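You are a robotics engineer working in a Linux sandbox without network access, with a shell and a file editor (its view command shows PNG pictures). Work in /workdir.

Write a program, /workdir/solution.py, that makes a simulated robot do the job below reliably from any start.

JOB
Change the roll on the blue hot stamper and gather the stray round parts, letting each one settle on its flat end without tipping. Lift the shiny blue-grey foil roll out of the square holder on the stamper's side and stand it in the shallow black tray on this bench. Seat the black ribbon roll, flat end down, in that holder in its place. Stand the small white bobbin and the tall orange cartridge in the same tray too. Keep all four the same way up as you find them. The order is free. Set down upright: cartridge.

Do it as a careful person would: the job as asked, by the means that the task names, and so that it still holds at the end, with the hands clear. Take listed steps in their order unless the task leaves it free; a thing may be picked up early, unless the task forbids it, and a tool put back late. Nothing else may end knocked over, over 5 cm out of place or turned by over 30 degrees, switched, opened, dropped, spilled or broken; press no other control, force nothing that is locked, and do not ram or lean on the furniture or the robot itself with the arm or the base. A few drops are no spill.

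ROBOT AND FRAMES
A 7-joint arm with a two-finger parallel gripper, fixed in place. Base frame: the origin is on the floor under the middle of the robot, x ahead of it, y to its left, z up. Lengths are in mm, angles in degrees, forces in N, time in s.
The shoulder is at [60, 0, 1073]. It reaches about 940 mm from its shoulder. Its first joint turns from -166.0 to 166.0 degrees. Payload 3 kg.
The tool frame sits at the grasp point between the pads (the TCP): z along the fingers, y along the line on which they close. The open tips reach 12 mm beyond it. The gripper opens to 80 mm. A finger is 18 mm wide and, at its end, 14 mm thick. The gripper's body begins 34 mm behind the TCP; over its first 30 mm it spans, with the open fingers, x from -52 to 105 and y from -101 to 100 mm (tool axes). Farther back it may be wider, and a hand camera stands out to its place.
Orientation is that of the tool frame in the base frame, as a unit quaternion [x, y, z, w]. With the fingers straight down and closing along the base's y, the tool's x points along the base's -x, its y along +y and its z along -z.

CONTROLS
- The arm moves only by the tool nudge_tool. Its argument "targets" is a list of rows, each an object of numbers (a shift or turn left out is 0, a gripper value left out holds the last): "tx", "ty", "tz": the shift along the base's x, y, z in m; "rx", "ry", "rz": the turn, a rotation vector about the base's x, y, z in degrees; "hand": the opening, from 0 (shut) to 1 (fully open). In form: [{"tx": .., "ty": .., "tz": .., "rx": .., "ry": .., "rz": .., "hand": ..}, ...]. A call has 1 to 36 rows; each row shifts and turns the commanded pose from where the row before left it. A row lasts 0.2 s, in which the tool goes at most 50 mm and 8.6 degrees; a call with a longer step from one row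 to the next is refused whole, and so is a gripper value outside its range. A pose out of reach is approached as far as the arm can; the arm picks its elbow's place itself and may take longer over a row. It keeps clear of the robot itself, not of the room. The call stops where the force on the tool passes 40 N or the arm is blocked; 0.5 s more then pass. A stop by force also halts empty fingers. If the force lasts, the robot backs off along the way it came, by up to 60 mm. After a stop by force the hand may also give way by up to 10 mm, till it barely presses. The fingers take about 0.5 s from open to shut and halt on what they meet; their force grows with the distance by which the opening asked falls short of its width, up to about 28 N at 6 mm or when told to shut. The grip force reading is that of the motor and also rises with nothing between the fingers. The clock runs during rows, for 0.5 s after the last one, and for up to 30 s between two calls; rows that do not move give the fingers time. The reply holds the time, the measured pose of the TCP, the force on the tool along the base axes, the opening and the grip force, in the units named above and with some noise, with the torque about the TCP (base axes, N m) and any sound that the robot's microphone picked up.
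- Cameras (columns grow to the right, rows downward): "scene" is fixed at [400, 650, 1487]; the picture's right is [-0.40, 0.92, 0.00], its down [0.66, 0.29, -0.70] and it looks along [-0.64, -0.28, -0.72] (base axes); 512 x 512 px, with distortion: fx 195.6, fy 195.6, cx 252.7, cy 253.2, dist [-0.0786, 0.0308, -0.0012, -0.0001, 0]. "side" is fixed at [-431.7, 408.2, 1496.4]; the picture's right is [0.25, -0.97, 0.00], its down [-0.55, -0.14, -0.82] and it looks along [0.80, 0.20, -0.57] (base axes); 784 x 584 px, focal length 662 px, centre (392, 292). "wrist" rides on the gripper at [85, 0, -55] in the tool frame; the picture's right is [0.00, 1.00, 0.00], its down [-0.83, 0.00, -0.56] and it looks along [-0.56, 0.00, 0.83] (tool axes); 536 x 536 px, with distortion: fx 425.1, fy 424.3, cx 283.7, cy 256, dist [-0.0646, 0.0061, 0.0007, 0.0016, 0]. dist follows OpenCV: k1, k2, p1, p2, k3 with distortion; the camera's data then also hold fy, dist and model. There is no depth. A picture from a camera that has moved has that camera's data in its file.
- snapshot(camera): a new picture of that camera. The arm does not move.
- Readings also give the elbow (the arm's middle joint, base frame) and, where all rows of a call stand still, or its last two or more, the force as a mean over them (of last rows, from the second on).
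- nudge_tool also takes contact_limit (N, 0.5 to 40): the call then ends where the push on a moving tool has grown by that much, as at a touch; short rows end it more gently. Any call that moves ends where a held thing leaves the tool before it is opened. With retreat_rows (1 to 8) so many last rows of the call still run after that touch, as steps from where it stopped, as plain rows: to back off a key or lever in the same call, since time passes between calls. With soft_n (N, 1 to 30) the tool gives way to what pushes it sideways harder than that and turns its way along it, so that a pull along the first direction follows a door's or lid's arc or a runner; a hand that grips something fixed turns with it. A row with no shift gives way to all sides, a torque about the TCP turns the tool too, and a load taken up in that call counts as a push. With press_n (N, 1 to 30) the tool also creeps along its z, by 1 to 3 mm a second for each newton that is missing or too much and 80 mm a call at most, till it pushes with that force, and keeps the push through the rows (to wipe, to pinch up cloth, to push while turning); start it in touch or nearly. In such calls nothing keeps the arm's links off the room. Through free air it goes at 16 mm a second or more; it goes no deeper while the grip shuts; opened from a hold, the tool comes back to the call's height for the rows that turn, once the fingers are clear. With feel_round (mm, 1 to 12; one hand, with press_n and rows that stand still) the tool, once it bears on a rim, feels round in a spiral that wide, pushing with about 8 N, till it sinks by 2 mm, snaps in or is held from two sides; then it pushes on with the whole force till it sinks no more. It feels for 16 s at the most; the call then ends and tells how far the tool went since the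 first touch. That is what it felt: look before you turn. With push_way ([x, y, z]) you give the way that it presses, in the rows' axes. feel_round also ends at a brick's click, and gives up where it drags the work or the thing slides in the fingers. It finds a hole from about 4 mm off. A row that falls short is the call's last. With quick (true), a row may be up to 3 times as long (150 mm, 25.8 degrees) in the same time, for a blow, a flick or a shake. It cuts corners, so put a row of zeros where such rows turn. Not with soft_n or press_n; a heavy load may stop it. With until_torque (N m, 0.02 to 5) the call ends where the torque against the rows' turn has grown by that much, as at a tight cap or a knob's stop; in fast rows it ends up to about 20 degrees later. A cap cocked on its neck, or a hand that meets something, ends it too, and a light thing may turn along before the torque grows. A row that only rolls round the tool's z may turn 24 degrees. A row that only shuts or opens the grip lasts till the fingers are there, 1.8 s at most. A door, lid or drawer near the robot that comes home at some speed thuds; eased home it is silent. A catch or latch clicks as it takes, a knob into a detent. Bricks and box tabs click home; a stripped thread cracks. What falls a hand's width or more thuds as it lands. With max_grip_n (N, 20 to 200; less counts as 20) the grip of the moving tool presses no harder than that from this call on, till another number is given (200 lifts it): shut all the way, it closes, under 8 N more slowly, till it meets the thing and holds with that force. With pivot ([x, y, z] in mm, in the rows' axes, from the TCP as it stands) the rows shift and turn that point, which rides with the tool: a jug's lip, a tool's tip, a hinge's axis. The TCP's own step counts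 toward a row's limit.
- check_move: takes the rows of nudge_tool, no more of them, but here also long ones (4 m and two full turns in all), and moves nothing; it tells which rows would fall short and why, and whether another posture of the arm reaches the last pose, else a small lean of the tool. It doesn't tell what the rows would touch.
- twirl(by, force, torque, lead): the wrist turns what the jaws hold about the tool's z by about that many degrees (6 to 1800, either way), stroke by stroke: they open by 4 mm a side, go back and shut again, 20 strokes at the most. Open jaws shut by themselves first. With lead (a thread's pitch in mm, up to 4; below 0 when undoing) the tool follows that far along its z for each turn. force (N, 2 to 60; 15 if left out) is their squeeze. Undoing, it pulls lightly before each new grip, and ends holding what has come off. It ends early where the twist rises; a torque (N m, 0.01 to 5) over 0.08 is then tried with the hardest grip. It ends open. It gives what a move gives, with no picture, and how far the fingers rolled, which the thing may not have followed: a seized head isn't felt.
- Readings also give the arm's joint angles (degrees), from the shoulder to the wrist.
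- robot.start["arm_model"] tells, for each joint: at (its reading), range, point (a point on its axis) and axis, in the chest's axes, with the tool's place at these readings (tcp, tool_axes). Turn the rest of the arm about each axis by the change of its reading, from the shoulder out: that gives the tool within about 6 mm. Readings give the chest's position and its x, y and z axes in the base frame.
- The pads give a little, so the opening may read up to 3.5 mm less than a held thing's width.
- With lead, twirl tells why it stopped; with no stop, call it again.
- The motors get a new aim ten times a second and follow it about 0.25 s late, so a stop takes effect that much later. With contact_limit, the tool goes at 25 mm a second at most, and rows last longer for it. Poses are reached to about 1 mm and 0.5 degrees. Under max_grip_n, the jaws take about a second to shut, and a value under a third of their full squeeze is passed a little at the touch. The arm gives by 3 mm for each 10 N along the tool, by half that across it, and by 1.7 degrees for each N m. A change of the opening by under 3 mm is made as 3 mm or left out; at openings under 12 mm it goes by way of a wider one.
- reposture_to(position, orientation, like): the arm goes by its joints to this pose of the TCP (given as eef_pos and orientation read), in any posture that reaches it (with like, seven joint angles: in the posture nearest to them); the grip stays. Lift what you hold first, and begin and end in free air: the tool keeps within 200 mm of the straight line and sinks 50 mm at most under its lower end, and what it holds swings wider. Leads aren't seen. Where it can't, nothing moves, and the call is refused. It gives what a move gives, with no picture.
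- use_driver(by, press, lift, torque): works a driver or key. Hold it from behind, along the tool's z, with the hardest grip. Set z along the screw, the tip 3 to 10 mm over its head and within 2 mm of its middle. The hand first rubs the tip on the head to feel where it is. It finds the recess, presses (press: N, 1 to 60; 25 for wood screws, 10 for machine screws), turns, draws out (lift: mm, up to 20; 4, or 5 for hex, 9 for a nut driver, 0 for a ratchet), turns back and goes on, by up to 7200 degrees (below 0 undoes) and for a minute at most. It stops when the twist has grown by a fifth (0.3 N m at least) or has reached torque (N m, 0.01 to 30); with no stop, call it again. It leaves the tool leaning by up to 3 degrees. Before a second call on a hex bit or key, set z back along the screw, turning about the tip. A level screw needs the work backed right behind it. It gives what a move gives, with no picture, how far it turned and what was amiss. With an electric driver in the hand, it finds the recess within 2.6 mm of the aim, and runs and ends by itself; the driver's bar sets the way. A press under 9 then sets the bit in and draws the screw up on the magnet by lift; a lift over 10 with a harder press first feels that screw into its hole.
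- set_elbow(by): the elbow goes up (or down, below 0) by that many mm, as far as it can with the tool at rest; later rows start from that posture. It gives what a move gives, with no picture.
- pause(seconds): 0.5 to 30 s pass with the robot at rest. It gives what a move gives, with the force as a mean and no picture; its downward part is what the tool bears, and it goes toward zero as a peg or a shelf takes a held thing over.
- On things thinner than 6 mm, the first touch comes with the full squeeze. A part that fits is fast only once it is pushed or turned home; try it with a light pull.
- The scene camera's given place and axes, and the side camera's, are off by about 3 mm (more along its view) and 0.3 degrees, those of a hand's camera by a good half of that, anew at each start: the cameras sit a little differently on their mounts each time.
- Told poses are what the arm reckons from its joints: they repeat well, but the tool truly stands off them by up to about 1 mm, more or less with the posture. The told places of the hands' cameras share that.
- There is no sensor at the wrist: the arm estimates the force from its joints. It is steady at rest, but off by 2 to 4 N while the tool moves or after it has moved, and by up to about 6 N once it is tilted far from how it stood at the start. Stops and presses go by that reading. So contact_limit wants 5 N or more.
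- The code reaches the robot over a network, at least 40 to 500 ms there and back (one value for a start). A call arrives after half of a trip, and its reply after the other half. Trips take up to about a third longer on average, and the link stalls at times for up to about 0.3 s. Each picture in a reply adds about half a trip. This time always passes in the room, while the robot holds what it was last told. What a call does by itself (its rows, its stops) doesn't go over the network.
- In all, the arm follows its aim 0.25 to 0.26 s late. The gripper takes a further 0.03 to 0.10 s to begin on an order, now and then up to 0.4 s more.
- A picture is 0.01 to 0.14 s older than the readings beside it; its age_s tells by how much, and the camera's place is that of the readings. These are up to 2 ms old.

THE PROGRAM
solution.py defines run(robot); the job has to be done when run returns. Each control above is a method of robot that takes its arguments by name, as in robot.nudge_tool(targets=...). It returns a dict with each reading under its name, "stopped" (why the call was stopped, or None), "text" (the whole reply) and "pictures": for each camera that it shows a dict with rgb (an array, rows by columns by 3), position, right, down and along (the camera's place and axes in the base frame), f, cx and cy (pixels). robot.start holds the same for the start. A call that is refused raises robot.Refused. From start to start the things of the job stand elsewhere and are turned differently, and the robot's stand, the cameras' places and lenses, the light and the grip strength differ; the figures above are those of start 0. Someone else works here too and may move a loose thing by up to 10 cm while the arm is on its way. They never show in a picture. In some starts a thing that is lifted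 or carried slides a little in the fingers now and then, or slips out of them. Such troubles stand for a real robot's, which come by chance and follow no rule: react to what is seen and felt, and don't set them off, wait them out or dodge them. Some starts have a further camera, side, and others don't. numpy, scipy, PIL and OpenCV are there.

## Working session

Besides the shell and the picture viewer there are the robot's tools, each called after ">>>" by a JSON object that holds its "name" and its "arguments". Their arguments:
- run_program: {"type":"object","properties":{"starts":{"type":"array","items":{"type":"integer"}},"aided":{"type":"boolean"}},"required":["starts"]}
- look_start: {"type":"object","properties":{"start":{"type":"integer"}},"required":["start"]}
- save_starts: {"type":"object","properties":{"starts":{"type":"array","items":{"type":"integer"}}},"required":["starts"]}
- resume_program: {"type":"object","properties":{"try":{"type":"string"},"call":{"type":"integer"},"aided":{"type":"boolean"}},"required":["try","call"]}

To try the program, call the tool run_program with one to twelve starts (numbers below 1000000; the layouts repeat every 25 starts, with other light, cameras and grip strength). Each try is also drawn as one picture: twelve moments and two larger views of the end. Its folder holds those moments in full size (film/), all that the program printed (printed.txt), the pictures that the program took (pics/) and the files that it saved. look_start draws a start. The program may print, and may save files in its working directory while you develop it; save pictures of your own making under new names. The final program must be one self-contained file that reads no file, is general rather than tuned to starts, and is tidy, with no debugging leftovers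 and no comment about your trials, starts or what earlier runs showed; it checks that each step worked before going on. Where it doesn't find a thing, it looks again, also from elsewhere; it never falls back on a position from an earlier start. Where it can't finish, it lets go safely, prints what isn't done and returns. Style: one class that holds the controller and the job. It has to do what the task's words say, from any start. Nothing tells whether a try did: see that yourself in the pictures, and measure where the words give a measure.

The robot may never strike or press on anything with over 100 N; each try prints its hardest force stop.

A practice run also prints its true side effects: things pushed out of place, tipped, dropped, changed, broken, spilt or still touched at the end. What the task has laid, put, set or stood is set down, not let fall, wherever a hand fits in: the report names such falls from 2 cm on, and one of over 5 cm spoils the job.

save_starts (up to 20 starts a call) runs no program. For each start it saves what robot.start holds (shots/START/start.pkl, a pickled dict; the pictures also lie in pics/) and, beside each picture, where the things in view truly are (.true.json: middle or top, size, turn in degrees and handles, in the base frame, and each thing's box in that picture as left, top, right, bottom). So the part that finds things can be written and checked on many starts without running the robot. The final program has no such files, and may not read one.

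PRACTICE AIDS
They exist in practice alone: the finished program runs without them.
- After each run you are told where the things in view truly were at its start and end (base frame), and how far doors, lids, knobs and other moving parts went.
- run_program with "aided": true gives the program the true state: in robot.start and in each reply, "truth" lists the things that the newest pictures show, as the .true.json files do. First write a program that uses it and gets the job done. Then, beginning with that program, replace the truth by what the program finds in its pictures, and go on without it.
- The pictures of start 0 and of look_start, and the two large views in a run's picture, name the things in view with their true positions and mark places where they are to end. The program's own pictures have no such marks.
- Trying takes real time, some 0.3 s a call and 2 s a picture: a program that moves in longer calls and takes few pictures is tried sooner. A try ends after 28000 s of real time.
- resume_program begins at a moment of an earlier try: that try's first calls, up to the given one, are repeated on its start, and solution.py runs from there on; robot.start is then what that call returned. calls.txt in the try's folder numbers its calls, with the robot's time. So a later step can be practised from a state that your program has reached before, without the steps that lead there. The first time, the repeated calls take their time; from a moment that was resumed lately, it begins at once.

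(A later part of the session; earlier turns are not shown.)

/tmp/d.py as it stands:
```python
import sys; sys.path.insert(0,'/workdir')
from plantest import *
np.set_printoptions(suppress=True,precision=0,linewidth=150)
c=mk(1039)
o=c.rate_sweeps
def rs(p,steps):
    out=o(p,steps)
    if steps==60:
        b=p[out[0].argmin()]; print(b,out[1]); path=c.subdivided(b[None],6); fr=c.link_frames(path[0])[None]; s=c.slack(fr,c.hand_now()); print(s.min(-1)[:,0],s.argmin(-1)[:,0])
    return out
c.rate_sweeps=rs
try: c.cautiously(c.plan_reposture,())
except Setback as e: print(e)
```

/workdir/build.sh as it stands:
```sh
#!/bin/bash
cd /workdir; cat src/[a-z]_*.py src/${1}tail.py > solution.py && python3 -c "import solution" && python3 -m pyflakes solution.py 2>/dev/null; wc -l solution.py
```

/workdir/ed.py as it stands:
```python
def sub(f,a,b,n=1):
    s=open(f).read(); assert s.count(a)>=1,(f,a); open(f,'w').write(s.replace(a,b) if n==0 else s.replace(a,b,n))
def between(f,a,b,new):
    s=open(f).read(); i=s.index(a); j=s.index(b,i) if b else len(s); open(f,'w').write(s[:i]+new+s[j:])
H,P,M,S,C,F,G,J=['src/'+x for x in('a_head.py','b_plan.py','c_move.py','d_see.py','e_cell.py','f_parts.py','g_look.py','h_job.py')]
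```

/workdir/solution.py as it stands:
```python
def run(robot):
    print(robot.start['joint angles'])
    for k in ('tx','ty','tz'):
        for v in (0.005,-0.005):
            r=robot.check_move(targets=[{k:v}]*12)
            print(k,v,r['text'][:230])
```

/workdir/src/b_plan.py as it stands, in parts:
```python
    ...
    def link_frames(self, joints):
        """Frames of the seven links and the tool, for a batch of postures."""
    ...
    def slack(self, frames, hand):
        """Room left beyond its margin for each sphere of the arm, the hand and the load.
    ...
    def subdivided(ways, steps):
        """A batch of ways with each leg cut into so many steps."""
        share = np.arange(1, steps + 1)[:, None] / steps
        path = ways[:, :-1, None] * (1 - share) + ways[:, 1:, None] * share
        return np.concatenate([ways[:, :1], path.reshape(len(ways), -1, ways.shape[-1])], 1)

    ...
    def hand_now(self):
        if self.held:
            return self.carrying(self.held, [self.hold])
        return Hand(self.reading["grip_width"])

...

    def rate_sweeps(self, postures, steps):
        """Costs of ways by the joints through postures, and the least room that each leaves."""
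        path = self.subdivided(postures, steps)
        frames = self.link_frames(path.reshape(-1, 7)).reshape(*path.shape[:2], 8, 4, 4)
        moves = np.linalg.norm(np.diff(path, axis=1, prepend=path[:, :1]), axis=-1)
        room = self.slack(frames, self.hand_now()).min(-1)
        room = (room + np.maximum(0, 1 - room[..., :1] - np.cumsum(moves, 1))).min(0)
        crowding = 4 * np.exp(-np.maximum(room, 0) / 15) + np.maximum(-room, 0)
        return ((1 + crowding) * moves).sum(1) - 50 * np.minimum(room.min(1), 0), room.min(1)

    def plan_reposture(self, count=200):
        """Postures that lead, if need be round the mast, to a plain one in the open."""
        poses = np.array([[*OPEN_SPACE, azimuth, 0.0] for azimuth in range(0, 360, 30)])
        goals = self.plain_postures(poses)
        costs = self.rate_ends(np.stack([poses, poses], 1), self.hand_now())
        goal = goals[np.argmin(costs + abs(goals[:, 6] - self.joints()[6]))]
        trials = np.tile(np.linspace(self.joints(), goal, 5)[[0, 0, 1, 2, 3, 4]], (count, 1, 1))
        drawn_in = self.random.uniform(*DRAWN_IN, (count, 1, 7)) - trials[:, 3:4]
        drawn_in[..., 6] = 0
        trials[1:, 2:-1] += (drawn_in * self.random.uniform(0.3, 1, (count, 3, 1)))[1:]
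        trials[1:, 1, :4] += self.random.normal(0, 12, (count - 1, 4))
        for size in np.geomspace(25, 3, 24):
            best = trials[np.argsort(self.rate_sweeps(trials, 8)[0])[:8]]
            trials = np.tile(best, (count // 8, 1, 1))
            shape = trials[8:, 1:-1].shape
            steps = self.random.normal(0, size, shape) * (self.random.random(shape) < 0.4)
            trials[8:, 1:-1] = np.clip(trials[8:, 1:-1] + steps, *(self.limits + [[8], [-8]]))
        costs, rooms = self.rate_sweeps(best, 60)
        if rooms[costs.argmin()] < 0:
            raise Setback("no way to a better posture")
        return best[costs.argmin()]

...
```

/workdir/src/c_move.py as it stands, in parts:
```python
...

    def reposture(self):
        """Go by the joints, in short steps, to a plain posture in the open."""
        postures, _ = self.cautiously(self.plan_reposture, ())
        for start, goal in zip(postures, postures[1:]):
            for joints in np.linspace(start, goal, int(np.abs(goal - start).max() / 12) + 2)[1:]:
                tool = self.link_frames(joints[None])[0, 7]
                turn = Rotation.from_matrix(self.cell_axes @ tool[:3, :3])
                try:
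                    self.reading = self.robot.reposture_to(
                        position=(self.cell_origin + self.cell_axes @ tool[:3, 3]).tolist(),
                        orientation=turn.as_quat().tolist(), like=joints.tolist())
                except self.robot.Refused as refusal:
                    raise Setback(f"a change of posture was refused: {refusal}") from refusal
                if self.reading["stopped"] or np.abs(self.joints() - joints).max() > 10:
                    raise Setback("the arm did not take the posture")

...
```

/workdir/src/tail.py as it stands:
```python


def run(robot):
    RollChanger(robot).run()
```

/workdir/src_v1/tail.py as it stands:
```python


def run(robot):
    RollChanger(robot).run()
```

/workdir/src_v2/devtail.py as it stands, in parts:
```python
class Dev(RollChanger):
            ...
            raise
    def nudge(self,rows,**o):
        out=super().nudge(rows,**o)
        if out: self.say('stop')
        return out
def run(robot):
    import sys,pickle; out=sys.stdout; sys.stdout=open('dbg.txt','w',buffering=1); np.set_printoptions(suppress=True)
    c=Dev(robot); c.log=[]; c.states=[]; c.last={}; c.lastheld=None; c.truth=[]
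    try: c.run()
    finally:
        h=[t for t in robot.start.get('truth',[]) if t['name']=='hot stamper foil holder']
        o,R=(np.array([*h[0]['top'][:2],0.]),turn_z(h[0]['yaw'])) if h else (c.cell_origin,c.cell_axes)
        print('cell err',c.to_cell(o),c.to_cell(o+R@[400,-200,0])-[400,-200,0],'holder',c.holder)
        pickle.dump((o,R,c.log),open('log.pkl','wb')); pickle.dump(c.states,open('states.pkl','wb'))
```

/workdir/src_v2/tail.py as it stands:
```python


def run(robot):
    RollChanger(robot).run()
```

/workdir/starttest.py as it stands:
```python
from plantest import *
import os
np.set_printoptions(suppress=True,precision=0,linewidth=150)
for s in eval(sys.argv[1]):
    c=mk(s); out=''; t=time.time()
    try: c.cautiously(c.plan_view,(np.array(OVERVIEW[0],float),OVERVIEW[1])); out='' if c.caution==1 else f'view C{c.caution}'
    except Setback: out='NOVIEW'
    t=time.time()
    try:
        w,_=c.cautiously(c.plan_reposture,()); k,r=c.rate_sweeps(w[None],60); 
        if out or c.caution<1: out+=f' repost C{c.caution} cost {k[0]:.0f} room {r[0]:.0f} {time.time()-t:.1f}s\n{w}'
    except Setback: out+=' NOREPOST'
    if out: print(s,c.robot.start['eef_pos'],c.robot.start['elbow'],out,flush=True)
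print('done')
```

```bash
cd /workdir; python3 - <<'E'
from ed import *
between(P,'    def rate_sweeps(','    def plan_reposture(','''    def rate_sweeps(self, postures, steps):
        """Costs of ways by the joints through postures, and the least room that each leaves.

        A way that begins inside the margins is granted a short stretch to get out of them.
        """
        path = self.subdivided(postures, steps)
        frames = self.link_frames(path.reshape(-1, 7)).reshape(*path.shape[:2], 8, 4, 4)
        moves = np.linalg.norm(np.diff(path, axis=1, prepend=path[:, :1]), axis=-1)
        room = self.slack(frames, self.hand_now()).min(-1)
        crowding = (4 * np.exp(-np.maximum(room, 0) / 15) + np.maximum(-room, 0)).max(0)
        grace = np.maximum(0, 1 - (np.cumsum(moves, 1) / 60) ** 2)
        least = (room + grace * np.maximum(0, 1 - room[..., :1])).min((0, 2))
        return ((1 + crowding) * moves).sum(1) - 50 * np.minimum(least, 0), least

''')
E
OMP_NUM_THREADS=1 python3 starttest.py '[64,1012,1014,1039,1060,1087,1089]'; ls shots | tr '\n' ' '
```

```text
64 [-289.5, 389.5, 1200.0] [-149.0, -57.9, 1317.0] NOVIEW repost C1.0 cost 291 room 1 2.5s
[[ 36. -45.  68. 105.  41.  94. 101.]
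 [ 56. -66.  63. 104.  37. 100.  99.]
 [ 86. -91.  24. 108.  24. 119. 100.]
 [ 93. -80.  -6. 122.   5. 111.  98.]
 [ 99. -36. -13. 139.  -3.  98. 100.]
 [ 92.   7.  -0. 100.   0.  72. 107.]]
1012 [-271.7, 402.5, 1184.6] [-149.8, -55.0, 1317.0] NOVIEW repost C1.0 cost 315 room 1 2.4s
[[ 35. -45.  69. 107.  41.  92.  98.]
 [ 51. -73.  65.  96.  41.  90. 104.]
 [ 65. -87.  15.  99.  38.  90.  94.]
 [ 59. -90.  -4. 114.  27.  87. 104.]
 [ 73. -63. -12. 156.  20.  83. 104.]
 [ 93.  -5.  -0. 116.   0.  69. 108.]]
1014 [-272.4, 401.8, 1193.1] [-147.9, -53.0, 1319.0] NOVIEW repost C1.0 cost 357 room 1 2.3s
[[ 35. -44.  68. 106.  41.  93.  99.]
 [ 73. -69.  63. 105.  40. 105. 100.]
 [103. -76.  36. 100.  34. 121. 100.]
 [115. -86.  -8. 114.   8. 113. 102.]
 [105. -52. -23. 147.  10. 101. 102.]
 [ 92.   7.   0. 100.   0.  72. 107.]]
1039 [60.1, 378.1, 1287.4] [-8.9, -80.9, 1381.9]  NOREPOST
1060 [-153.8, 380.3, 1287.9] [-106.7, -68.1, 1345.0] NOVIEW repost C0.6 cost 759 room 1 4.8s
[[ 42. -42.  49. 106.  31. 102.  91.]
 [ 61. -82. 132. 101.  37.  97.  89.]
 [113. -85.  25. 111.   0. 114.  92.]
 [107. -75.  -8. 124.  -3. 113.  93.]
 [ 92. -47. -14. 143.   6. 102.  93.]
 [ 85.  -5.   0. 115.   0.  69. 100.]]
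1087 [-167.2, 375.1, 1238.0] [-88.0, -87.1, 1351.0] NOVIEW repost C1.0 cost 604 room 1 2.5s
[[ 52. -40.  49. 115.  29.  93.  95.]
 [ 68. -78. 113. 122.  10. 101. 102.]
 [ 78. -88.  27.  99.  -0. 101.  92.]
 [ 85. -84.  -3. 111.  -2. 111.  93.]
 [ 80. -56.  -6. 148.   6. 114.  97.]
 [ 93.  -5.  -0. 116.   0.  69. 108.]]
1089 [-222.8, 341.2, 1242.9] [-95.0, -105.9, 1340.1] NOVIEW repost C1.0 cost 553 room 1 2.7s
[[ 54. -43.  51. 113.  32.  96. 100.]
 [ 82. -80. 101. 127.  20. 104.  91.]
 [113. -77.   9. 122.  13. 139.  83.]
 [110. -58. -20. 136.  15. 139. 102.]
 [108. -25. -22. 130.   9. 119.  92.]
 [ 92.   7.   0. 100.   0.  72. 107.]]
done
0 1 10 1000 1001 1002 1003 1004 1005 1006 1007 1008 1009 1010 1011 1012 1013 1014 1015 1016 1017 1018 1019 1020 1021 1022 1023 1024 1025 1035 1037 1039 1050 1060 1062 1064 1075 1085 1087 1089 11 1114 1139 1164 12 13 14 15 16 17 18 19 2 20 21 22 23 24 25 26 27 28 29 3 30 31 32 33 34 35 36 37 38 39 4 5 6 64 7 8 9 
```

```bash
cd /workdir; python3 - <<'E'
from ed import *
sub(P,"grace * np.maximum(0, 1 - room[..., :1])","grace * np.maximum(0, 3 - room[..., :1])")
sub(P,'''        for size in np.geomspace(25, 3, 24):
            best = trials[np.argsort(self.rate_sweeps(trials, 8)[0])[:8]]
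''','''        for size in np.geomspace(25, 2, 24):
            best = trials[np.argsort(self.rate_sweeps(trials, 10 if size > 6 else 25)[0])[:8]]
''')
E
OMP_NUM_THREADS=1 python3 starttest.py '[64,1012,1014,1039,1060,1087,1089]' > /tmp/a.txt &
OMP_NUM_THREADS=1 python3 starttest.py '[1000,1001,1002,1003,1004,1005,1006,1007,1008,1009,1010,1011,1013,1015,1016,1017,1018,1019,1020,1021,1022,1023,1024,1025,1035,1037,1050,1062,1064,1075,1085,1114,1139,1164,10,12,14,35,37,39]' > /tmp/b.txt; wait; cat /tmp/a.txt /tmp/b.txt
```

```text
64 [-289.5, 389.5, 1200.0] [-149.0, -57.9, 1317.0] NOVIEW repost C1.0 cost 300 room 3 5.4s
[[ 36. -45.  68. 105.  41.  94. 101.]
 [ 66. -81.  55. 109.  44. 111.  90.]
 [ 93. -90.  17. 126.  26. 130.  92.]
 [ 96. -77.  -4. 137.  20. 131.  96.]
 [ 90. -41. -16. 139.  11. 109.  99.]
 [ 92.   7.  -0. 100.   0.  72. 107.]]
1012 [-271.7, 402.5, 1184.6] [-149.8, -55.0, 1317.0] NOVIEW repost C1.0 cost 318 room 3 5.8s
[[ 35. -45.  69. 107.  41.  92.  98.]
 [ 60. -80.  61.  98.  36.  95. 100.]
 [ 71. -91.  12. 104.  40. 105.  88.]
 [ 68. -91. -10. 123.  33.  98.  94.]
 [ 73. -65. -11. 154.  26.  95.  98.]
 [ 93.  -5.  -0. 116.   0.  69. 108.]]
1014 [-272.4, 401.8, 1193.1] [-147.9, -53.0, 1319.0] NOVIEW repost C1.0 cost 334 room 3 5.6s
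[[ 35. -44.  68. 106.  41.  93.  99.]
 [ 80. -83.  58.  91.  39. 101.  98.]
 [ 90. -89.   1. 117.  13. 117.  96.]
 [ 85. -63. -11. 143.  16. 107.  99.]
 [ 84. -40.  -6. 143.   8.  94. 102.]
 [ 92.   7.   0. 100.   0.  72. 107.]]
1039 [60.1, 378.1, 1287.4] [-8.9, -80.9, 1381.9]  repost C0.3 cost 222 room 0 15.1s
[[ 64. -32.  18. 116.  10.  95.  80.]
 [ 63. -14.  26. 153.   2.  83.  81.]
 [ 62.  -7.  22. 151.   5.  79.  82.]
 [ 66.  -5.  21. 133.   4.  86.  71.]
 [ 82.  -2.  10. 121.   5.  84.  71.]
 [ 92.   7.  -0. 100.   0.  72.  77.]]
1060 [-153.8, 380.3, 1287.9] [-106.7, -68.1, 1345.0] NOVIEW repost C1.0 cost 783 room 3 5.6s
[[ 42. -42.  49. 106.  31. 102.  91.]
 [ 62. -78. 112. 118.  27. 104.  88.]
 [ 92. -91.  25. 112.  -8. 117.  99.]
 [ 94. -64. -11. 136.  -4. 116.  98.]
 [ 98. -27. -10. 136.   6.  97.  98.]
 [ 85.  -5.   0. 115.   0.  69. 100.]]
1087 [-167.2, 375.1, 1238.0] [-88.0, -87.1, 1351.0] NOVIEW repost C1.0 cost 675 room 3 6.2s
[[ 52. -40.  49. 115.  29.  93.  95.]
 [ 50. -88. 125. 105.  30.  97. 102.]
 [ 71. -83.  -0.  99.  28.  69.  78.]
 [ 59. -71.  -8. 151.  20.  84.  82.]
 [ 55. -53.  -4. 154.  21.  81.  94.]
 [ 93.  -5.  -0. 116.   0.  69. 108.]]
1089 [-222.8, 341.2, 1242.9] [-95.0, -105.9, 1340.1] NOVIEW repost C1.0 cost 541 room 3 6.0s
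[[ 54. -43.  51. 113.  32.  96. 100.]
 [ 85. -46. 114. 136.   8.  90.  86.]
 [116. -76.  49. 112. -10. 101.  85.]
 [116. -79.   1. 110. -17. 108.  87.]
 [105. -50. -22. 147.   0.  93.  74.]
 [ 92.   7.   0. 100.   0.  72. 107.]]
done
done
```

```bash
cd /workdir; python3 - <<'E'
from ed import *
sub(P,"- 50 * np.minimum(least, 0)","- 300 * np.minimum(least, 0)")
E
sed -i 's/steps==60/steps==60/' /tmp/d.py; OMP_NUM_THREADS=1 python3 /tmp/d.py
```

```text
[[ 64. -32.  18. 116.  10.  95.  80.]
 [ 64. -18.  22. 151.   4. 101.  81.]
 [ 72.  -3.   6. 140.  10. 106.  78.]
 [ 86.   1.  -1. 138.  13. 109.  73.]
 [ 98.   2.  -4. 118.  -2.  99.  67.]
 [ 92.   7.  -0. 100.   0.  72.  77.]] [ 0.  0. -0. -0. -0.  0.  0.  0.]
[[-13.  10.  74. 141. 179. 174. 184. 171. 157. 143. 130. 117. 105. 112. 120. 128. 137. 147. 152. 150. 148. 147. 146. 145. 142. 135. 129. 123. 117.
  110. 100.]
 [-31.  -4.  20.  46.  53.  59.  60.  60.  60.  60.  60.  60.  60.  60.  60.  60.  60.  60.  60.  60.  60.  60.  59.  58.  56.  56.  54.  52.  51.
   50.  50.]] [[18 18 18 18 18 18 18 18 18 18 18 18 18 18 18 18 18 18  7  7  7  7  7  8  8  8  8  8  8  9 18]
 [11 11 10 10  7  7  0  0  0  0  0  0  0  0  0  0  0  0  0  0  0  0  3  3  3  3  3  3  3  3  3]]
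```

```bash
cd /workdir; ./build.sh dev
```

```text
1876 solution.py
```

>>> {"name": "run_program", "arguments": {"starts": [1060,1087,1089,1012,1039], "aided": true}}

```text
start 1060: the program ran to its end; ended at 480 s after 228 calls; force stops 0; side effects: none; picture: runs/025_start1060/film.png
truly, at the start (base frame, mm): foil roll middle [149.0, 827.0, 983.0], turned -45.0 degrees; tray middle [86.0, 536.0, 754.0], turned 52.0 degrees; ribbon roll middle [197.0, 365.0, 763.0], turned 63.0 degrees; hot stamper foil holder top [149.0, 827.0, 963.0], turned -45.0 degrees; bobbin middle [332.0, 615.0, 759.0], turned -59.0 degrees; glue cartridge middle [381.0, 694.0, 796.0], turned 31.0 degrees
truly, at the end (base frame, mm): foil roll middle [36.0, 537.0, 767.0], turned -65.0 degrees; tray middle [86.0, 536.0, 754.0], turned 52.0 degrees; ribbon roll middle [149.0, 827.0, 983.0], turned 83.0 degrees; hot stamper foil holder top [149.0, 827.0, 963.0], turned -45.0 degrees; bobbin middle [125.0, 554.0, 763.0], turned -20.0 degrees; glue cartridge middle [71.0, 599.0, 800.0], turned -106.0 degrees; hot stamper hot head middle [25.0, 879.0, 1032.0], slid to -0.0 (shut 0.0, open 76.0); set up instruction sleeve middle [369.0, 998.0, 1327.0], turned to 0.0 degrees (shut -20.0, open 50.0); hot stamping instruction sleeve middle [-88.0, 994.0, 1438.0], turned to 0.0 degrees (shut -12.0, open 50.0); hot stamper right start button middle [-46.0, 675.0, 813.0], slid to -0.0 (shut 0.0, open 5.0)
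truly, parts that move: hot staker left start button slides from 0 (shut) to 5 (open) mm: -0 at the start, -0 to -0 on the way, -0 at the end; hot staker hot head slides from 0 (shut) to 74 (open) mm: -0 at the start, -0 to -0 on the way, -0 at the end; hot stamper right start button slides from 0 (shut) to 5 (open) mm: -0 at the start, -0 to -0 on the way, -0 at the end; hot stamper hot head slides from 0 (shut) to 76 (open) mm: -0 at the start, -0 to -0 on the way, -0 at the end; set up instruction sleeve turns from -20 (shut) to 50 (open) degrees: 0 at the start, 0 to 0 on the way, 0 at the end; hot stamping instruction sleeve turns from -12 (shut) to 50 (open) degrees: 0 at the start, 0 to 0 on the way, 0 at the end; hot stamper left start button slides from 0 (shut) to 5 (open) mm: -0 at the start, -0 to -0 on the way, -0 at the end; hot staker right start button slides from 0 (shut) to 5 (open) mm: -0 at the start, -0 to -0 on the way, -0 at the end

start 1087: the program ran to its end; ended at 535 s after 235 calls; force stops 0; side effects: none; picture: runs/025_start1087/film.png
truly, at the start (base frame, mm): foil roll middle [78.0, 827.0, 983.0], turned -45.0 degrees; tray middle [27.0, 523.0, 754.0], turned -61.0 degrees; ribbon roll middle [236.0, 305.0, 763.0], turned -36.0 degrees; hot stamper foil holder top [78.0, 827.0, 963.0], turned -45.0 degrees; bobbin middle [224.0, 571.0, 759.0], turned 177.0 degrees; glue cartridge middle [0.0, 718.0, 796.0], turned 118.0 degrees; hot stamper heat dial middle [-100.0, 775.0, 1183.0], turned to 0.0 degrees (shut 0.0, open 240.0)
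truly, at the end (base frame, mm): foil roll middle [27.0, 489.0, 767.0], turned -25.0 degrees; tray middle [27.0, 523.0, 754.0], turned -61.0 degrees; ribbon roll middle [78.0, 828.0, 983.0], turned 179.0 degrees; hot stamper foil holder top [78.0, 827.0, 963.0], turned -45.0 degrees; bobbin middle [-9.0, 549.0, 763.0], turned 147.0 degrees; glue cartridge middle [51.0, 584.0, 800.0], turned 119.0 degrees; hot stamper heat dial middle [-100.0, 775.0, 1183.0], turned to 0.0 degrees (shut 0.0, open 240.0); hot stamper hot head middle [-46.0, 879.0, 1032.0], slid to -0.0 (shut 0.0, open 76.0); hot stamper power switch middle [-153.0, 830.0, 1183.0], turned to 0.0 degrees (shut 0.0, open 90.0); set up instruction sleeve middle [298.0, 998.0, 1327.0], turned to 0.0 degrees (shut -20.0, open 50.0); hot stamping instruction sleeve middle [-159.0, 994.0, 1438.0], turned to 0.0 degrees (shut -12.0, open 50.0); hot staker power switch middle [328.0, 448.0, 1183.0], turned to 0.0 degrees (shut 0.0, open 90.0); hot stamper right start button middle [-117.0, 675.0, 813.0], slid to -0.0 (shut 0.0, open 5.0)
truly, parts that move: hot stamper heat dial turns from 0 (shut) to 240 (open) degrees: 0 at the start, 0 to 0 on the way, 0 at the end; hot staker power switch turns from 0 (shut) to 90 (open) degrees: 0 at the start, 0 to 0 on the way, 0 at the end; hot staker heat dial turns from 0 (shut) to 240 (open) degrees: -0 at the start, -0 to -0 on the way, -0 at the end; hot staker left start button slides from 0 (shut) to 5 (open) mm: -0 at the start, -0 to -0 on the way, -0 at the end; hot staker hot head slides from 0 (shut) to 74 (open) mm: -0 at the start, -0 to -0 on the way, -0 at the end; hot staker right start button slides from 0 (shut) to 5 (open) mm: -0 at the start, -0 to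 -0 on the way, -0 at the end; hot stamper power switch turns from 0 (shut) to 90 (open) degrees: 0 at the start, 0 to 0 on the way, 0 at the end; hot stamper right start button slides from 0 (shut) to 5 (open) mm: -0 at the start, -0 to -0 on the way, -0 at the end

start 1089: the program ran to its end; ended at 306 s after 147 calls; force stops 0; side effects: none; picture: runs/025_start1089/film.png
truly, at the start (base frame, mm): foil roll middle [78.0, 898.0, 983.0], turned -45.0 degrees; tray middle [17.0, 601.0, 754.0], turned 60.0 degrees; ribbon roll middle [154.0, 402.0, 763.0], turned -48.0 degrees; hot stamper foil holder top [78.0, 898.0, 963.0], turned -45.0 degrees; bobbin middle [228.0, 427.0, 759.0], turned -47.0 degrees; glue cartridge middle [255.0, 747.0, 796.0], turned -121.0 degrees
truly, at the end (base frame, mm): foil roll middle [-4.0, 649.0, 767.0], turned 46.0 degrees; tray middle [17.0, 601.0, 754.0], turned 60.0 degrees; ribbon roll middle [77.0, 897.0, 983.0], turned -47.0 degrees; hot stamper foil holder top [78.0, 898.0, 963.0], turned -45.0 degrees; bobbin middle [15.0, 557.0, 763.0], turned -47.0 degrees; glue cartridge middle [81.0, 614.0, 800.0], turned -122.0 degrees; hot stamper hot head middle [-46.0, 949.0, 1032.0], slid to -0.0 (shut 0.0, open 76.0); hot stamping instruction sleeve middle [-159.0, 1064.0, 1438.0], turned to 0.0 degrees (shut -12.0, open 50.0); hot stamper right start button middle [-117.0, 746.0, 813.0], slid to -0.0 (shut 0.0, open 5.0)
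truly, parts that move: hot staker left start button slides from 0 (shut) to 5 (open) mm: -0 at the start, -0 to -0 on the way, -0 at the end; hot staker hot head slides from 0 (shut) to 74 (open) mm: -0 at the start, -0 to -0 on the way, -0 at the end; hot staker right start button slides from 0 (shut) to 5 (open) mm: -0 at the start, -0 to -0 on the way, -0 at the end; hot stamper heat dial turns from 0 (shut) to 240 (open) degrees: 0 at the start, 0 to 0 on the way, 0 at the end; hot stamper right start button slides from 0 (shut) to 5 (open) mm: -0 at the start, -0 to -0 on the way, -0 at the end; hot stamper power switch turns from 0 (shut) to 90 (open) degrees: 0 at the start, 0 to 0 on the way, 0 at the end; hot stamper hot head slides from 0 (shut) to 76 (open) mm: -0 at the start, -0 to -0 on the way, -0 at the end; hot stamper left start button slides from 0 (shut) to 5 (open) mm: -0 at the start, -0 to -0 on the way, -0 at the end

start 1012: the program ran to its end; ended at 303 s after 137 calls; force stops 0; side effects: none; picture: runs/025_start1012/film.png
truly, at the start (base frame, mm): foil roll middle [78.0, 827.0, 983.0], turned -45.0 degrees; tray middle [27.0, 523.0, 754.0], turned -61.0 degrees; ribbon roll middle [236.0, 305.0, 763.0], turned -36.0 degrees; hot stamper foil holder top [78.0, 827.0, 963.0], turned -45.0 degrees; bobbin middle [224.0, 571.0, 759.0], turned 177.0 degrees; glue cartridge middle [0.0, 718.0, 796.0], turned 118.0 degrees; hot stamper heat dial middle [-100.0, 775.0, 1183.0], turned to 0.0 degrees (shut 0.0, open 240.0); hot stamper power switch middle [-153.0, 830.0, 1183.0], turned to 0.0 degrees (shut 0.0, open 90.0)
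truly, at the end (base frame, mm): foil roll middle [26.0, 560.0, 767.0], turned -45.0 degrees; tray middle [27.0, 523.0, 754.0], turned -61.0 degrees; ribbon roll middle [78.0, 828.0, 983.0], turned 29.0 degrees; hot stamper foil holder top [78.0, 827.0, 963.0], turned -45.0 degrees; bobbin middle [61.0, 500.0, 763.0], turned 176.0 degrees; glue cartridge middle [-36.0, 535.0, 800.0], turned 118.0 degrees; hot stamper heat dial middle [-100.0, 775.0, 1183.0], turned to 0.0 degrees (shut 0.0, open 240.0); hot stamper hot head middle [-46.0, 879.0, 1032.0], slid to -0.0 (shut 0.0, open 76.0); hot stamper power switch middle [-153.0, 830.0, 1183.0], turned to 0.0 degrees (shut 0.0, open 90.0); set up instruction sleeve middle [298.0, 998.0, 1327.0], turned to 0.0 degrees (shut -20.0, open 50.0); hot staker power switch middle [328.0, 448.0, 1183.0], turned to 0.0 degrees (shut 0.0, open 90.0); hot stamper right start button middle [-117.0, 675.0, 813.0], slid to -0.0 (shut 0.0, open 5.0)
truly, parts that move: hot stamper heat dial turns from 0 (shut) to 240 (open) degrees: 0 at the start, 0 to 0 on the way, 0 at the end; hot stamper power switch turns from 0 (shut) to 90 (open) degrees: 0 at the start, 0 to 0 on the way, 0 at the end; hot staker power switch turns from 0 (shut) to 90 (open) degrees: 0 at the start, 0 to 0 on the way, 0 at the end; hot staker heat dial turns from 0 (shut) to 240 (open) degrees: -0 at the start, -0 to -0 on the way, -0 at the end; hot staker left start button slides from 0 (shut) to 5 (open) mm: -0 at the start, -0 to -0 on the way, -0 at the end; hot staker hot head slides from 0 (shut) to 74 (open) mm: -0 at the start, -0 to -0 on the way, -0 at the end; hot staker right start button slides from 0 (shut) to 5 (open) mm: -0 at the start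, -0 to -0 on the way, -0 at the end; hot stamper right start button slides from 0 (shut) to 5 (open) mm: -0 at the start, -0 to -0 on the way, -0 at the end

start 1039: the program ran to its end; ended at 267 s after 120 calls; force stops 0; side effects: none; picture: runs/025_start1039/film.png
truly, at the start (base frame, mm): foil roll middle [78.0, 898.0, 983.0], turned -45.0 degrees; tray middle [17.0, 601.0, 754.0], turned 60.0 degrees; ribbon roll middle [154.0, 402.0, 763.0], turned -48.0 degrees; hot stamper foil holder top [78.0, 898.0, 963.0], turned -45.0 degrees; bobbin middle [228.0, 427.0, 759.0], turned -47.0 degrees; glue cartridge middle [255.0, 747.0, 796.0], turned -121.0 degrees; hot staker power switch middle [328.0, 519.0, 1183.0], turned to 0.0 degrees (shut 0.0, open 90.0); hot staker heat dial middle [381.0, 464.0, 1183.0], turned to -0.0 degrees (shut 0.0, open 240.0)
truly, at the end (base frame, mm): foil roll middle [-3.0, 650.0, 767.0], turned 46.0 degrees; tray middle [17.0, 601.0, 754.0], turned 60.0 degrees; ribbon roll middle [78.0, 897.0, 983.0], turned -68.0 degrees; hot stamper foil holder top [78.0, 898.0, 963.0], turned -45.0 degrees; bobbin middle [54.0, 628.0, 763.0], turned -46.0 degrees; glue cartridge middle [41.0, 543.0, 800.0], turned -120.0 degrees; hot staker power switch middle [328.0, 519.0, 1183.0], turned to 0.0 degrees (shut 0.0, open 90.0); hot stamper hot head middle [-46.0, 949.0, 1032.0], slid to -0.0 (shut 0.0, open 76.0); hot staker heat dial middle [381.0, 464.0, 1183.0], turned to -0.0 degrees (shut 0.0, open 240.0); hot staker hot head middle [436.0, 568.0, 1034.0], slid to -0.0 (shut 0.0, open 74.0); hot staker left start button middle [230.0, 498.0, 813.0], slid to -0.0 (shut 0.0, open 5.0); hot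 stamper right start button middle [-117.0, 746.0, 813.0], slid to -0.0 (shut 0.0, open 5.0)
truly, parts that move: hot staker power switch turns from 0 (shut) to 90 (open) degrees: 0 at the start, 0 to 0 on the way, 0 at the end; hot staker heat dial turns from 0 (shut) to 240 (open) degrees: -0 at the start, -0 to -0 on the way, -0 at the end; hot staker left start button slides from 0 (shut) to 5 (open) mm: -0 at the start, -0 to -0 on the way, -0 at the end; hot staker right start button slides from 0 (shut) to 5 (open) mm: -0 at the start, -0 to -0 on the way, -0 at the end; hot stamper right start button slides from 0 (shut) to 5 (open) mm: -0 at the start, -0 to -0 on the way, -0 at the end; hot staker hot head slides from 0 (shut) to 74 (open) mm: -0 at the start, -0 to -0 on the way, -0 at the end; hot stamper hot head slides from 0 (shut) to 76 (open) mm: -0 at the start, -0 to -0 on the way, -0 at the end; set up instruction sleeve turns from -20 (shut) to 50 (open) degrees: 0 at the start, 0 to 0 on the way, 0 at the end
```

```bash
cd /workdir; for d in runs/025_*; do echo "== $d"; grep -v "^    \|pic[0-9]\|changed by as much" $d/dbg.txt | cut -c1-220 | head -40; done
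```

```text
== runs/025_start1012
Setback on the way to a look: no clear way.
Setback on the way to a look: no clear way.
plan plan_reposture () 1.0
Setback: the arm did not take the posture.
Setback on the way to a look: no clear way.
Setback on the way to a look: no clear way.
plan plan_reposture () 1.0
plan plan_fetch ('bobbin', 'tray', 12.0) 1.0
plan plan_carry ('bobbin', 'tray') 1.0
plan plan_fetch ('foil roll', 'tray', 10.5) 1.0
plan plan_carry ('foil roll', 'tray') 1.0
plan plan_fetch ('ribbon roll', 'holder', 10.5) 0.6
plan plan_carry ('ribbon roll', 'holder') 0.6
plan plan_fetch ('cartridge', 'tray', 19.0) 1.0
plan plan_carry ('cartridge', 'tray') 1.0
Done: the ribbon roll is in the holder and the other three stand in the tray.
cell err [ 2.36187069  0.64535869 -0.        ] [ 2.56810059  1.05835122 -0.        ] holder [1.32021286 1.00412844]
== runs/025_start1039
plan plan_fetch ('bobbin', 'tray', 12.0) 1.0
plan plan_carry ('bobbin', 'tray') 1.0
plan plan_fetch ('foil roll', 'tray', 10.5) 1.0
plan plan_carry ('foil roll', 'tray') 1.0
plan plan_fetch ('ribbon roll', 'holder', 10.5) 1.0
plan plan_carry ('ribbon roll', 'holder') 1.0
plan plan_fetch ('cartridge', 'tray', 19.0) 1.0
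plan plan_carry ('cartridge', 'tray') 1.0
Done: the ribbon roll is in the holder and the other three stand in the tray.
cell err [ 1.49640204 -0.26961685 -0.        ] [ 1.3570522  -0.54807413 -0.        ] holder [ 0.71473066 -0.39948808]
== runs/025_start1060
Setback on the way to a look: no clear way.
Setback on the way to a look: no clear way.
plan plan_reposture () 0.6
Setback: the arm did not take the posture.
Setback on the way to a look: no clear way.
Setback on the way to a look: no clear way.
plan plan_reposture () 1.0
plan plan_fetch ('bobbin', 'tray', 12.0) 1.0
plan plan_carry ('bobbin', 'tray') 1.0
plan plan_fetch ('foil roll', 'tray', 10.5) 1.0
Setback: the foil roll has moved.
plan plan_fetch ('foil roll', 'tray', 10.5) 0.3
Setback: the foil roll has moved.
plan plan_fetch ('foil roll', 'tray', 10.5) 1.0
plan plan_carry ('foil roll', 'tray') 1.0
plan plan_fetch ('ribbon roll', 'holder', 10.5) 1.0
plan plan_carry ('ribbon roll', 'holder') 1.0
plan plan_fetch ('cartridge', 'tray', 19.0) 1.0
plan plan_carry ('cartridge', 'tray') 1.0
298.3 stop [ 134.3 -149.6  869.7   20.1  -15. ] F[0.7, 0.2, -0.5] w0.0 stopped in row 8: the held thing left the tool; the commanded pose is now the measured one
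Setback: the cartridge slipped out of the fingers.
plan plan_fetch ('cartridge', 'tray', 19.0) 1.0
Setback: the cartridge has moved.
plan plan_fetch ('cartridge', 'tray', 19.0) 1.0
plan plan_carry ('cartridge', 'tray') 1.0
362.1 stop [ 187.6  -80.1  826.9 -102.9  -19.2] F[-1.9, -1.3, 1.8] w0.0 stopped in row 22: the held thing left the tool; the commanded pose is now the measured on
Setback: the cartridge slipped out of the fingers.
plan plan_fetch ('cartridge', 'tray', 19.0) 1.0
plan plan_carry ('cartridge', 'tray') 1.0
404.6 stop [177.3 -97.7 818.2  83.9 -12.8] F[-0.6, -1.3, -0.6] w0.0 stopped in row 6: the held thing left the tool; the commanded pose is now the measured one
Setback: the cartridge slipped out of the fingers.
plan plan_fetch ('cartridge', 'tray', 19.0) 1.0
plan plan_carry ('cartridge', 'tray') 1.0
Done: the ribbon roll is in the holder and the other three stand in the tray.
cell err [-0.11481225  2.11925826 -0.        ] [-0.05531466  2.2382977  -0.        ] holder [-0.25444606  2.59735238]
== runs/025_start1087
Setback on the way to a look: no clear way.
Setback on the way to a look: no clear way.
plan plan_reposture () 1.0
Setback: the arm did not take the posture.
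Setback on the way to a look: no clear way.
Setback on the way to a look: no clear way.
plan plan_reposture () 1.0
plan plan_fetch ('bobbin', 'tray', 12.0) 1.0
Setback: the bobbin slid in the fingers and was put back.
plan plan_fetch ('bobbin', 'tray', 12.0) 1.0
131.9 stop [284.7 -78.6 795.3 -10.1 -25.2] F[1.0, 1.6, -0.6] w0.0 stopped in row 9: the held thing left the tool; the commanded pose is now the measured one
Setback: the bobbin slipped out of the fingers.
plan plan_fetch ('bobbin', 'tray', 12.0) 1.0
plan plan_carry ('bobbin', 'tray') 1.0
190.0 stop [ 230.4 -184.7  810.9  -19.8  -25. ] F[0.8, 0.5, 0.4] w0.0 stopped in row 10: the held thing left the tool; the commanded pose is now the measured on
Setback: the bobbin slipped out of the fingers.
plan plan_fetch ('foil roll', 'tray', 10.5) 1.0
plan plan_carry ('foil roll', 'tray') 1.0
plan plan_fetch ('ribbon roll', 'holder', 10.5) 1.0
plan plan_carry ('ribbon roll', 'holder') 1.0
320.6 stop [125.1 -70.6 996.4 128.4 -50.1] F[0.6, 0.5, -0.5] w0.0 stopped in row 12: the held thing left the tool; the commanded pose is now the measured on
Setback: the ribbon roll slipped out of the fingers.
plan plan_fetch ('ribbon roll', 'holder', 10.5) 1.0
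plan plan_carry ('ribbon roll', 'holder') 1.0
plan plan_fetch ('cartridge', 'tray', 19.0) 1.0
plan plan_carry ('cartridge', 'tray') 1.0
plan plan_fetch ('bobbin', 'tray', 12.0) 0.6
plan plan_carry ('bobbin', 'tray') 0.6
Not sure: the bobbin stands in the tray, but it fell on the way and its ends look alike, so it may be the other way up.
Not sure: the ribbon roll stands in the holder, but it fell on the way and its ends look alike, so it may be the other way up.
cell err [-0.08223257 -2.10935563  0.        ] [ 0.1140956  -1.71621652  0.        ] holder [-0.11909929 -1.28308855]
== runs/025_start1089
Setback on the way to a look: no clear way.
Setback on the way to a look: no clear way.
plan plan_reposture () 1.0
plan plan_fetch ('bobbin', 'tray', 12.0) 1.0
plan plan_carry ('bobbin', 'tray') 1.0
plan plan_fetch ('foil roll', 'tray', 10.5) 1.0
plan plan_carry ('foil roll', 'tray') 1.0
plan plan_fetch ('ribbon roll', 'holder', 10.5) 1.0
plan plan_carry ('ribbon roll', 'holder') 1.0
plan plan_fetch ('cartridge', 'tray', 19.0) 1.0
plan plan_carry ('cartridge', 'tray') 1.0
Done: the ribbon roll is in the holder and the other three stand in the tray.
cell err [-0.5475271   1.34236523  0.        ] [-0.29605839  1.84609512  0.        ] holder [-1.06753803  0.69094585]
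```

```bash
cd /workdir; for s in 1012 1060 1087; do head -30 runs/025_start$s/calls.txt | tr '\n' ';' | sed 's/reposture_to/R/g'; echo; done; grep -n "" runs/025_start1060/dbg.txt | sed -n '38,78p' | cut -c1-200
```

```text
1 14.6 s R;2 15.8 s R;3 17.1 s R;4 28.2 s R;5 29.4 s R;6 31.3 s R;7 32.6 s R;8 34.6 s R;9 35.9 s R;10 37.1 s R;11 38.3 s R;12 39.7 s R;13 41.6 s R;14 42.8 s R;15 44.0 s R;16 45.2 s R;17 46.4 s R;18 47.7 s R;19 50.9 s nudge_tool;20 51.1 s snapshot;21 54.5 s nudge_tool;22 54.8 s snapshot;23 62.9 s nudge_tool;24 66.2 s nudge_tool;25 73.9 s nudge_tool;26 74.1 s snapshot;27 76.9 s nudge_tool;28 77.1 s snapshot;29 79.2 s nudge_tool;30 79.4 s snapshot;
1 19.9 s R;2 21.0 s R;3 22.0 s R;4 23.2 s R;5 24.2 s R;6 25.3 s R;7 26.4 s R;8 28.1 s R;9 29.1 s R;10 40.5 s R;11 41.6 s R;12 42.6 s R;13 43.7 s R;14 45.5 s R;15 46.5 s R;16 47.5 s R;17 48.6 s R;18 49.6 s R;19 50.6 s R;20 51.7 s R;21 52.7 s R;22 53.8 s R;23 54.8 s R;24 57.8 s nudge_tool;25 57.9 s snapshot;26 61.1 s nudge_tool;27 61.1 s snapshot;28 69.3 s nudge_tool;29 74.1 s nudge_tool;30 74.1 s snapshot;
1 14.0 s R;2 15.2 s R;3 17.2 s R;4 18.4 s R;5 19.8 s R;6 21.1 s R;7 23.1 s R;8 24.4 s R;9 25.6 s R;10 26.7 s R;11 37.6 s R;12 38.9 s R;13 40.9 s R;14 42.1 s R;15 43.3 s R;16 44.5 s R;17 45.9 s R;18 47.1 s R;19 49.1 s R;20 50.4 s R;21 51.6 s R;22 52.8 s R;23 54.0 s R;24 55.2 s R;25 56.4 s R;26 57.6 s R;27 60.8 s nudge_tool;28 61.1 s snapshot;29 64.5 s nudge_tool;30 64.7 s snapshot;
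38:plan plan_fetch ('foil roll', 'tray', 10.5) 1.0
39:126.3 pic13 close_in [  33.2  -19.  1061.7  -30.1   29.7] F[-1.3, -0.6, 2.0] w80.0 
40:    True unsure []  foi=0.5 tra=1.5 rib=3.3 bob=0.5 car=2.0 
41:129.3 pic14 close_in [  15.    -5.1 1023.6  -29.7   30.2] F[-0.8, -1.6, 1.6] w80.0 
42:    True unsure []  foi=0.2 tra=1.5 rib=3.3 bob=0.5 car=2.0 
43:131.4 pic15 close_in [   5.4   -1.4 1003.1  -29.7   30.2] F[-1.1, 0.0, 0.3] w80.0 
44:    True unsure []  foi=0.3 tra=1.5 rib=3.3 bob=0.5 car=2.0 
45:133.2 pic16 close_in [ -0.5   2.3 993.3 -30.1  29.7] F[-0.8, -0.2, 1.2] w80.0 
46:    True unsure []  foi=7.1 tra=1.5 rib=3.3 bob=0.5 car=2.0 
47:Setback: the foil roll has moved.
48:141.9 pic17 survey [ 200.7  -95.6 1171.5  -15.   -25.9] F[-0.9, -1.4, 1.7] w80.0 
49:    False unsure []  foi=7.1 tra=0.4 rib=1.0 bob=0.5 car=2.0 
50:plan plan_fetch ('foil roll', 'tray', 10.5) 0.3
51:152.3 pic18 close_in [  13.    -4.  1035.9  -24.1   15.3] F[-0.6, -0.5, 0.5] w80.0 
52:    True unsure []  foi=0.3 tra=0.4 rib=1.0 bob=0.5 car=2.0 
53:Setback: the foil roll has moved.
54:157.7 pic19 survey [ 201.   -95.4 1170.7  -14.9  -26.1] F[-1.1, -0.1, 1.0] w80.0 
55:    False unsure []  foi=0.3 tra=1.6 rib=1.0 bob=0.5 car=2.0 
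56:plan plan_fetch ('foil roll', 'tray', 10.5) 1.0
57:164.0 pic20 close_in [  31.4   -8.9 1064.8  -19.8   24.8] F[-1.3, -0.4, 0.5] w80.0 
58:    True unsure []  foi=1.2 tra=1.6 rib=1.0 bob=0.5 car=2.0 
59:166.7 pic21 close_in [  13.3   -2.8 1025.9  -20.2   25.4] F[-2.2, -0.5, 0.0] w80.0 
60:    True unsure []  foi=1.0 tra=1.6 rib=1.0 bob=0.5 car=2.0 
61:169.0 pic22 close_in [   3.9    1.5 1002.6  -20.1   24.8] F[-1.6, -0.5, -1.3] w80.0 
62:    True unsure []  foi=1.4 tra=1.6 rib=1.0 bob=0.5 car=2.0 
63:170.7 pic23 close_in [ -1.2   2.8 992.2 -20.2  24.8] F[-1.8, -1.8, 0.3] w80.0 
64:    True unsure []  foi=2.1 tra=1.6 rib=1.0 bob=0.5 car=2.0 
65:174.9 pic24 fetch [  -1.2    2.5 1025.2  -19.8   25.2] F[-1.8, 0.6, -1.2] w56.0 
66:    False unsure []  foi=1.2 tra=1.6 rib=1.0 bob=0.5 car=2.0 
67:plan plan_carry ('foil roll', 'tray') 1.0
68:179.7 pic25 deliver [  83.5  -33.9 1037.9  -19.8   25.2] F[-0.8, 1.0, -0.6] w56.0 
69:    False unsure []  foi=0.8 tra=1.6 rib=1.0 bob=0.5 car=2.0 
70:185.3 pic26 deliver [  96.2 -119.5  816.1  -26.8   24.6] F[-0.9, 0.4, 0.0] w56.0 
71:    False unsure []  foi=0.9 tra=1.6 rib=1.0 bob=0.5 car=2.0 
72:189.7 pic27 let_down [ 125.1 -282.7  808.4  -40.1   24.9] F[-0.9, -1.4, -0.5] w56.0 
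73:    False unsure []  foi=1.1 tra=1.6 rib=1.0 bob=0.5 car=2.0 
74:191.9 pic28 let_down [ 124.9 -282.3  794.2  -40.1   24.9] F[0.0, -0.2, 0.1] w56.0 
75:    False unsure []  foi=0.6 tra=1.6 rib=1.0 bob=0.5 car=2.0 
76:197.4 stop [ 124.3 -282.2  776.4  -40.1   25. ] F[-1.1, 0.4, 1.2] w56.0 stopped in row 21: the force on the tool changed by as much as was asked; the commanded po
77:202.0 pic29 deliver [ 144.6 -300.3  850.   -40.1   24.9] F[-0.6, -0.7, 0.7] w67.8 
78:    True unsure []  foi=0.7 tra=1.6 rib=1.0 bob=0.5 car=2.0 
```

```bash
cd /workdir; python3 - <<'E'
from ed import *
sub('src/devtail.py','''    def nudge(self,rows,**o):''','''    def reposture(self):
        f=self.robot.reposture_to
        class W:
            def __getattr__(s,k): return getattr(rb,k)
            def reposture_to(s,**k):
                r=f(**k); print('  REP want',np.round(k['like']),'got',np.round(np.subtract(r['joint angles'],k['like']),1),'F',r['force'],r['stopped']); return r
        rb=self.robot; self.robot=W()
        try: super().reposture()
        finally: self.robot=rb
    def nudge(self,rows,**o):''')
E
./build.sh dev; sed -i 's/    try: c.run()/    try: c.find_cell()/' solution.py
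```

```text
1885 solution.py
```

>>> {"name": "run_program", "arguments": {"starts": [1012,1087], "aided": true}}

```text
start 1012: the program ran to its end; ended at 54 s after 22 calls; force stops 0; side effects: none; picture: runs/026_start1012/film.png
truly, at the start (base frame, mm): foil roll middle [78.0, 827.0, 983.0], turned -45.0 degrees; tray middle [27.0, 523.0, 754.0], turned -61.0 degrees; ribbon roll middle [236.0, 305.0, 763.0], turned -36.0 degrees; hot stamper foil holder top [78.0, 827.0, 963.0], turned -45.0 degrees; bobbin middle [224.0, 571.0, 759.0], turned 177.0 degrees; glue cartridge middle [0.0, 718.0, 796.0], turned 118.0 degrees; hot stamper heat dial middle [-100.0, 775.0, 1183.0], turned to 0.0 degrees (shut 0.0, open 240.0); hot stamper power switch middle [-153.0, 830.0, 1183.0], turned to 0.0 degrees (shut 0.0, open 90.0)
truly, at the end (base frame, mm): foil roll middle [78.0, 827.0, 983.0], turned -45.0 degrees; tray middle [27.0, 523.0, 754.0], turned -61.0 degrees; ribbon roll middle [236.0, 305.0, 763.0], turned -36.0 degrees; hot stamper foil holder top [78.0, 827.0, 963.0], turned -45.0 degrees; bobbin middle [224.0, 571.0, 759.0], turned 177.0 degrees; glue cartridge middle [0.0, 718.0, 796.0], turned 118.0 degrees; hot stamper heat dial middle [-100.0, 775.0, 1183.0], turned to 0.0 degrees (shut 0.0, open 240.0); hot stamper hot head middle [-46.0, 879.0, 1032.0], slid to -0.0 (shut 0.0, open 76.0); hot stamper power switch middle [-153.0, 830.0, 1183.0], turned to 0.0 degrees (shut 0.0, open 90.0); set up instruction sleeve middle [298.0, 998.0, 1327.0], turned to 0.0 degrees (shut -20.0, open 50.0); hot staker power switch middle [328.0, 448.0, 1183.0], turned to 0.0 degrees (shut 0.0, open 90.0); hot stamper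 right start button middle [-117.0, 675.0, 813.0], slid to -0.0 (shut 0.0, open 5.0); hot staker hot head middle [436.0, 497.0, 1034.0], slid to -0.0 (shut 0.0, open 74.0)
truly, parts that move: hot stamper heat dial turns from 0 (shut) to 240 (open) degrees: 0 at the start, 0 to 0 on the way, 0 at the end; hot stamper power switch turns from 0 (shut) to 90 (open) degrees: 0 at the start, 0 to 0 on the way, 0 at the end; hot staker heat dial turns from 0 (shut) to 240 (open) degrees: -0 at the start, -0 to -0 on the way, -0 at the end; hot staker power switch turns from 0 (shut) to 90 (open) degrees: 0 at the start, 0 to 0 on the way, 0 at the end; hot staker left start button slides from 0 (shut) to 5 (open) mm: -0 at the start, -0 to -0 on the way, -0 at the end; hot staker right start button slides from 0 (shut) to 5 (open) mm: -0 at the start, -0 to -0 on the way, -0 at the end; hot staker hot head slides from 0 (shut) to 74 (open) mm: -0 at the start, -0 to -0 on the way, -0 at the end; hot stamper right start button slides from 0 (shut) to 5 (open) mm: -0 at the start, -0 to -0 on the way, -0 at the end

start 1087: the program ran to its end; ended at 65 s after 30 calls; force stops 0; side effects: none; picture: runs/026_start1087/film.png
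truly, at the start (base frame, mm): foil roll middle [78.0, 827.0, 983.0], turned -45.0 degrees; tray middle [27.0, 523.0, 754.0], turned -61.0 degrees; ribbon roll middle [236.0, 305.0, 763.0], turned -36.0 degrees; hot stamper foil holder top [78.0, 827.0, 963.0], turned -45.0 degrees; bobbin middle [224.0, 571.0, 759.0], turned 177.0 degrees; glue cartridge middle [0.0, 718.0, 796.0], turned 118.0 degrees; hot stamper heat dial middle [-100.0, 775.0, 1183.0], turned to 0.0 degrees (shut 0.0, open 240.0)
truly, at the end (base frame, mm): foil roll middle [78.0, 827.0, 983.0], turned -45.0 degrees; tray middle [27.0, 523.0, 754.0], turned -61.0 degrees; ribbon roll middle [236.0, 305.0, 763.0], turned -36.0 degrees; hot stamper foil holder top [78.0, 827.0, 963.0], turned -45.0 degrees; bobbin middle [224.0, 571.0, 759.0], turned 177.0 degrees; glue cartridge middle [0.0, 718.0, 796.0], turned 118.0 degrees; hot stamper heat dial middle [-100.0, 775.0, 1183.0], turned to 0.0 degrees (shut 0.0, open 240.0); hot stamper hot head middle [-46.0, 879.0, 1032.0], slid to -0.0 (shut 0.0, open 76.0); hot stamper power switch middle [-153.0, 830.0, 1183.0], turned to 0.0 degrees (shut 0.0, open 90.0); set up instruction sleeve middle [298.0, 998.0, 1327.0], turned to 0.0 degrees (shut -20.0, open 50.0); hot staker power switch middle [328.0, 448.0, 1183.0], turned to 0.0 degrees (shut 0.0, open 90.0); hot stamping instruction sleeve middle [-159.0, 994.0, 1438.0], turned to 0.0 degrees (shut -12.0, open 50.0); hot staker hot head middle [436.0, 497.0, 1034.0], slid to -0.0 (shut 0.0, open 74.0); hot stamper right start button middle [-117.0, 675.0, 813.0], slid to -0.0 (shut 0.0, open 5.0)
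truly, parts that move: hot stamper heat dial turns from 0 (shut) to 240 (open) degrees: 0 at the start, 0 to 0 on the way, 0 at the end; hot staker power switch turns from 0 (shut) to 90 (open) degrees: 0 at the start, 0 to 0 on the way, 0 at the end; hot staker heat dial turns from 0 (shut) to 240 (open) degrees: -0 at the start, -0 to -0 on the way, -0 at the end; hot staker left start button slides from 0 (shut) to 5 (open) mm: -0 at the start, -0 to -0 on the way, -0 at the end; hot staker hot head slides from 0 (shut) to 74 (open) mm: -0 at the start, -0 to -0 on the way, -0 at the end; hot stamper power switch turns from 0 (shut) to 90 (open) degrees: 0 at the start, 0 to 0 on the way, 0 at the end; hot stamper right start button slides from 0 (shut) to 5 (open) mm: -0 at the start, -0 to -0 on the way, -0 at the end; hot stamper hot head slides from 0 (shut) to 76 (open) mm: -0 at the start, -0 to -0 on the way, -0 at the end
```

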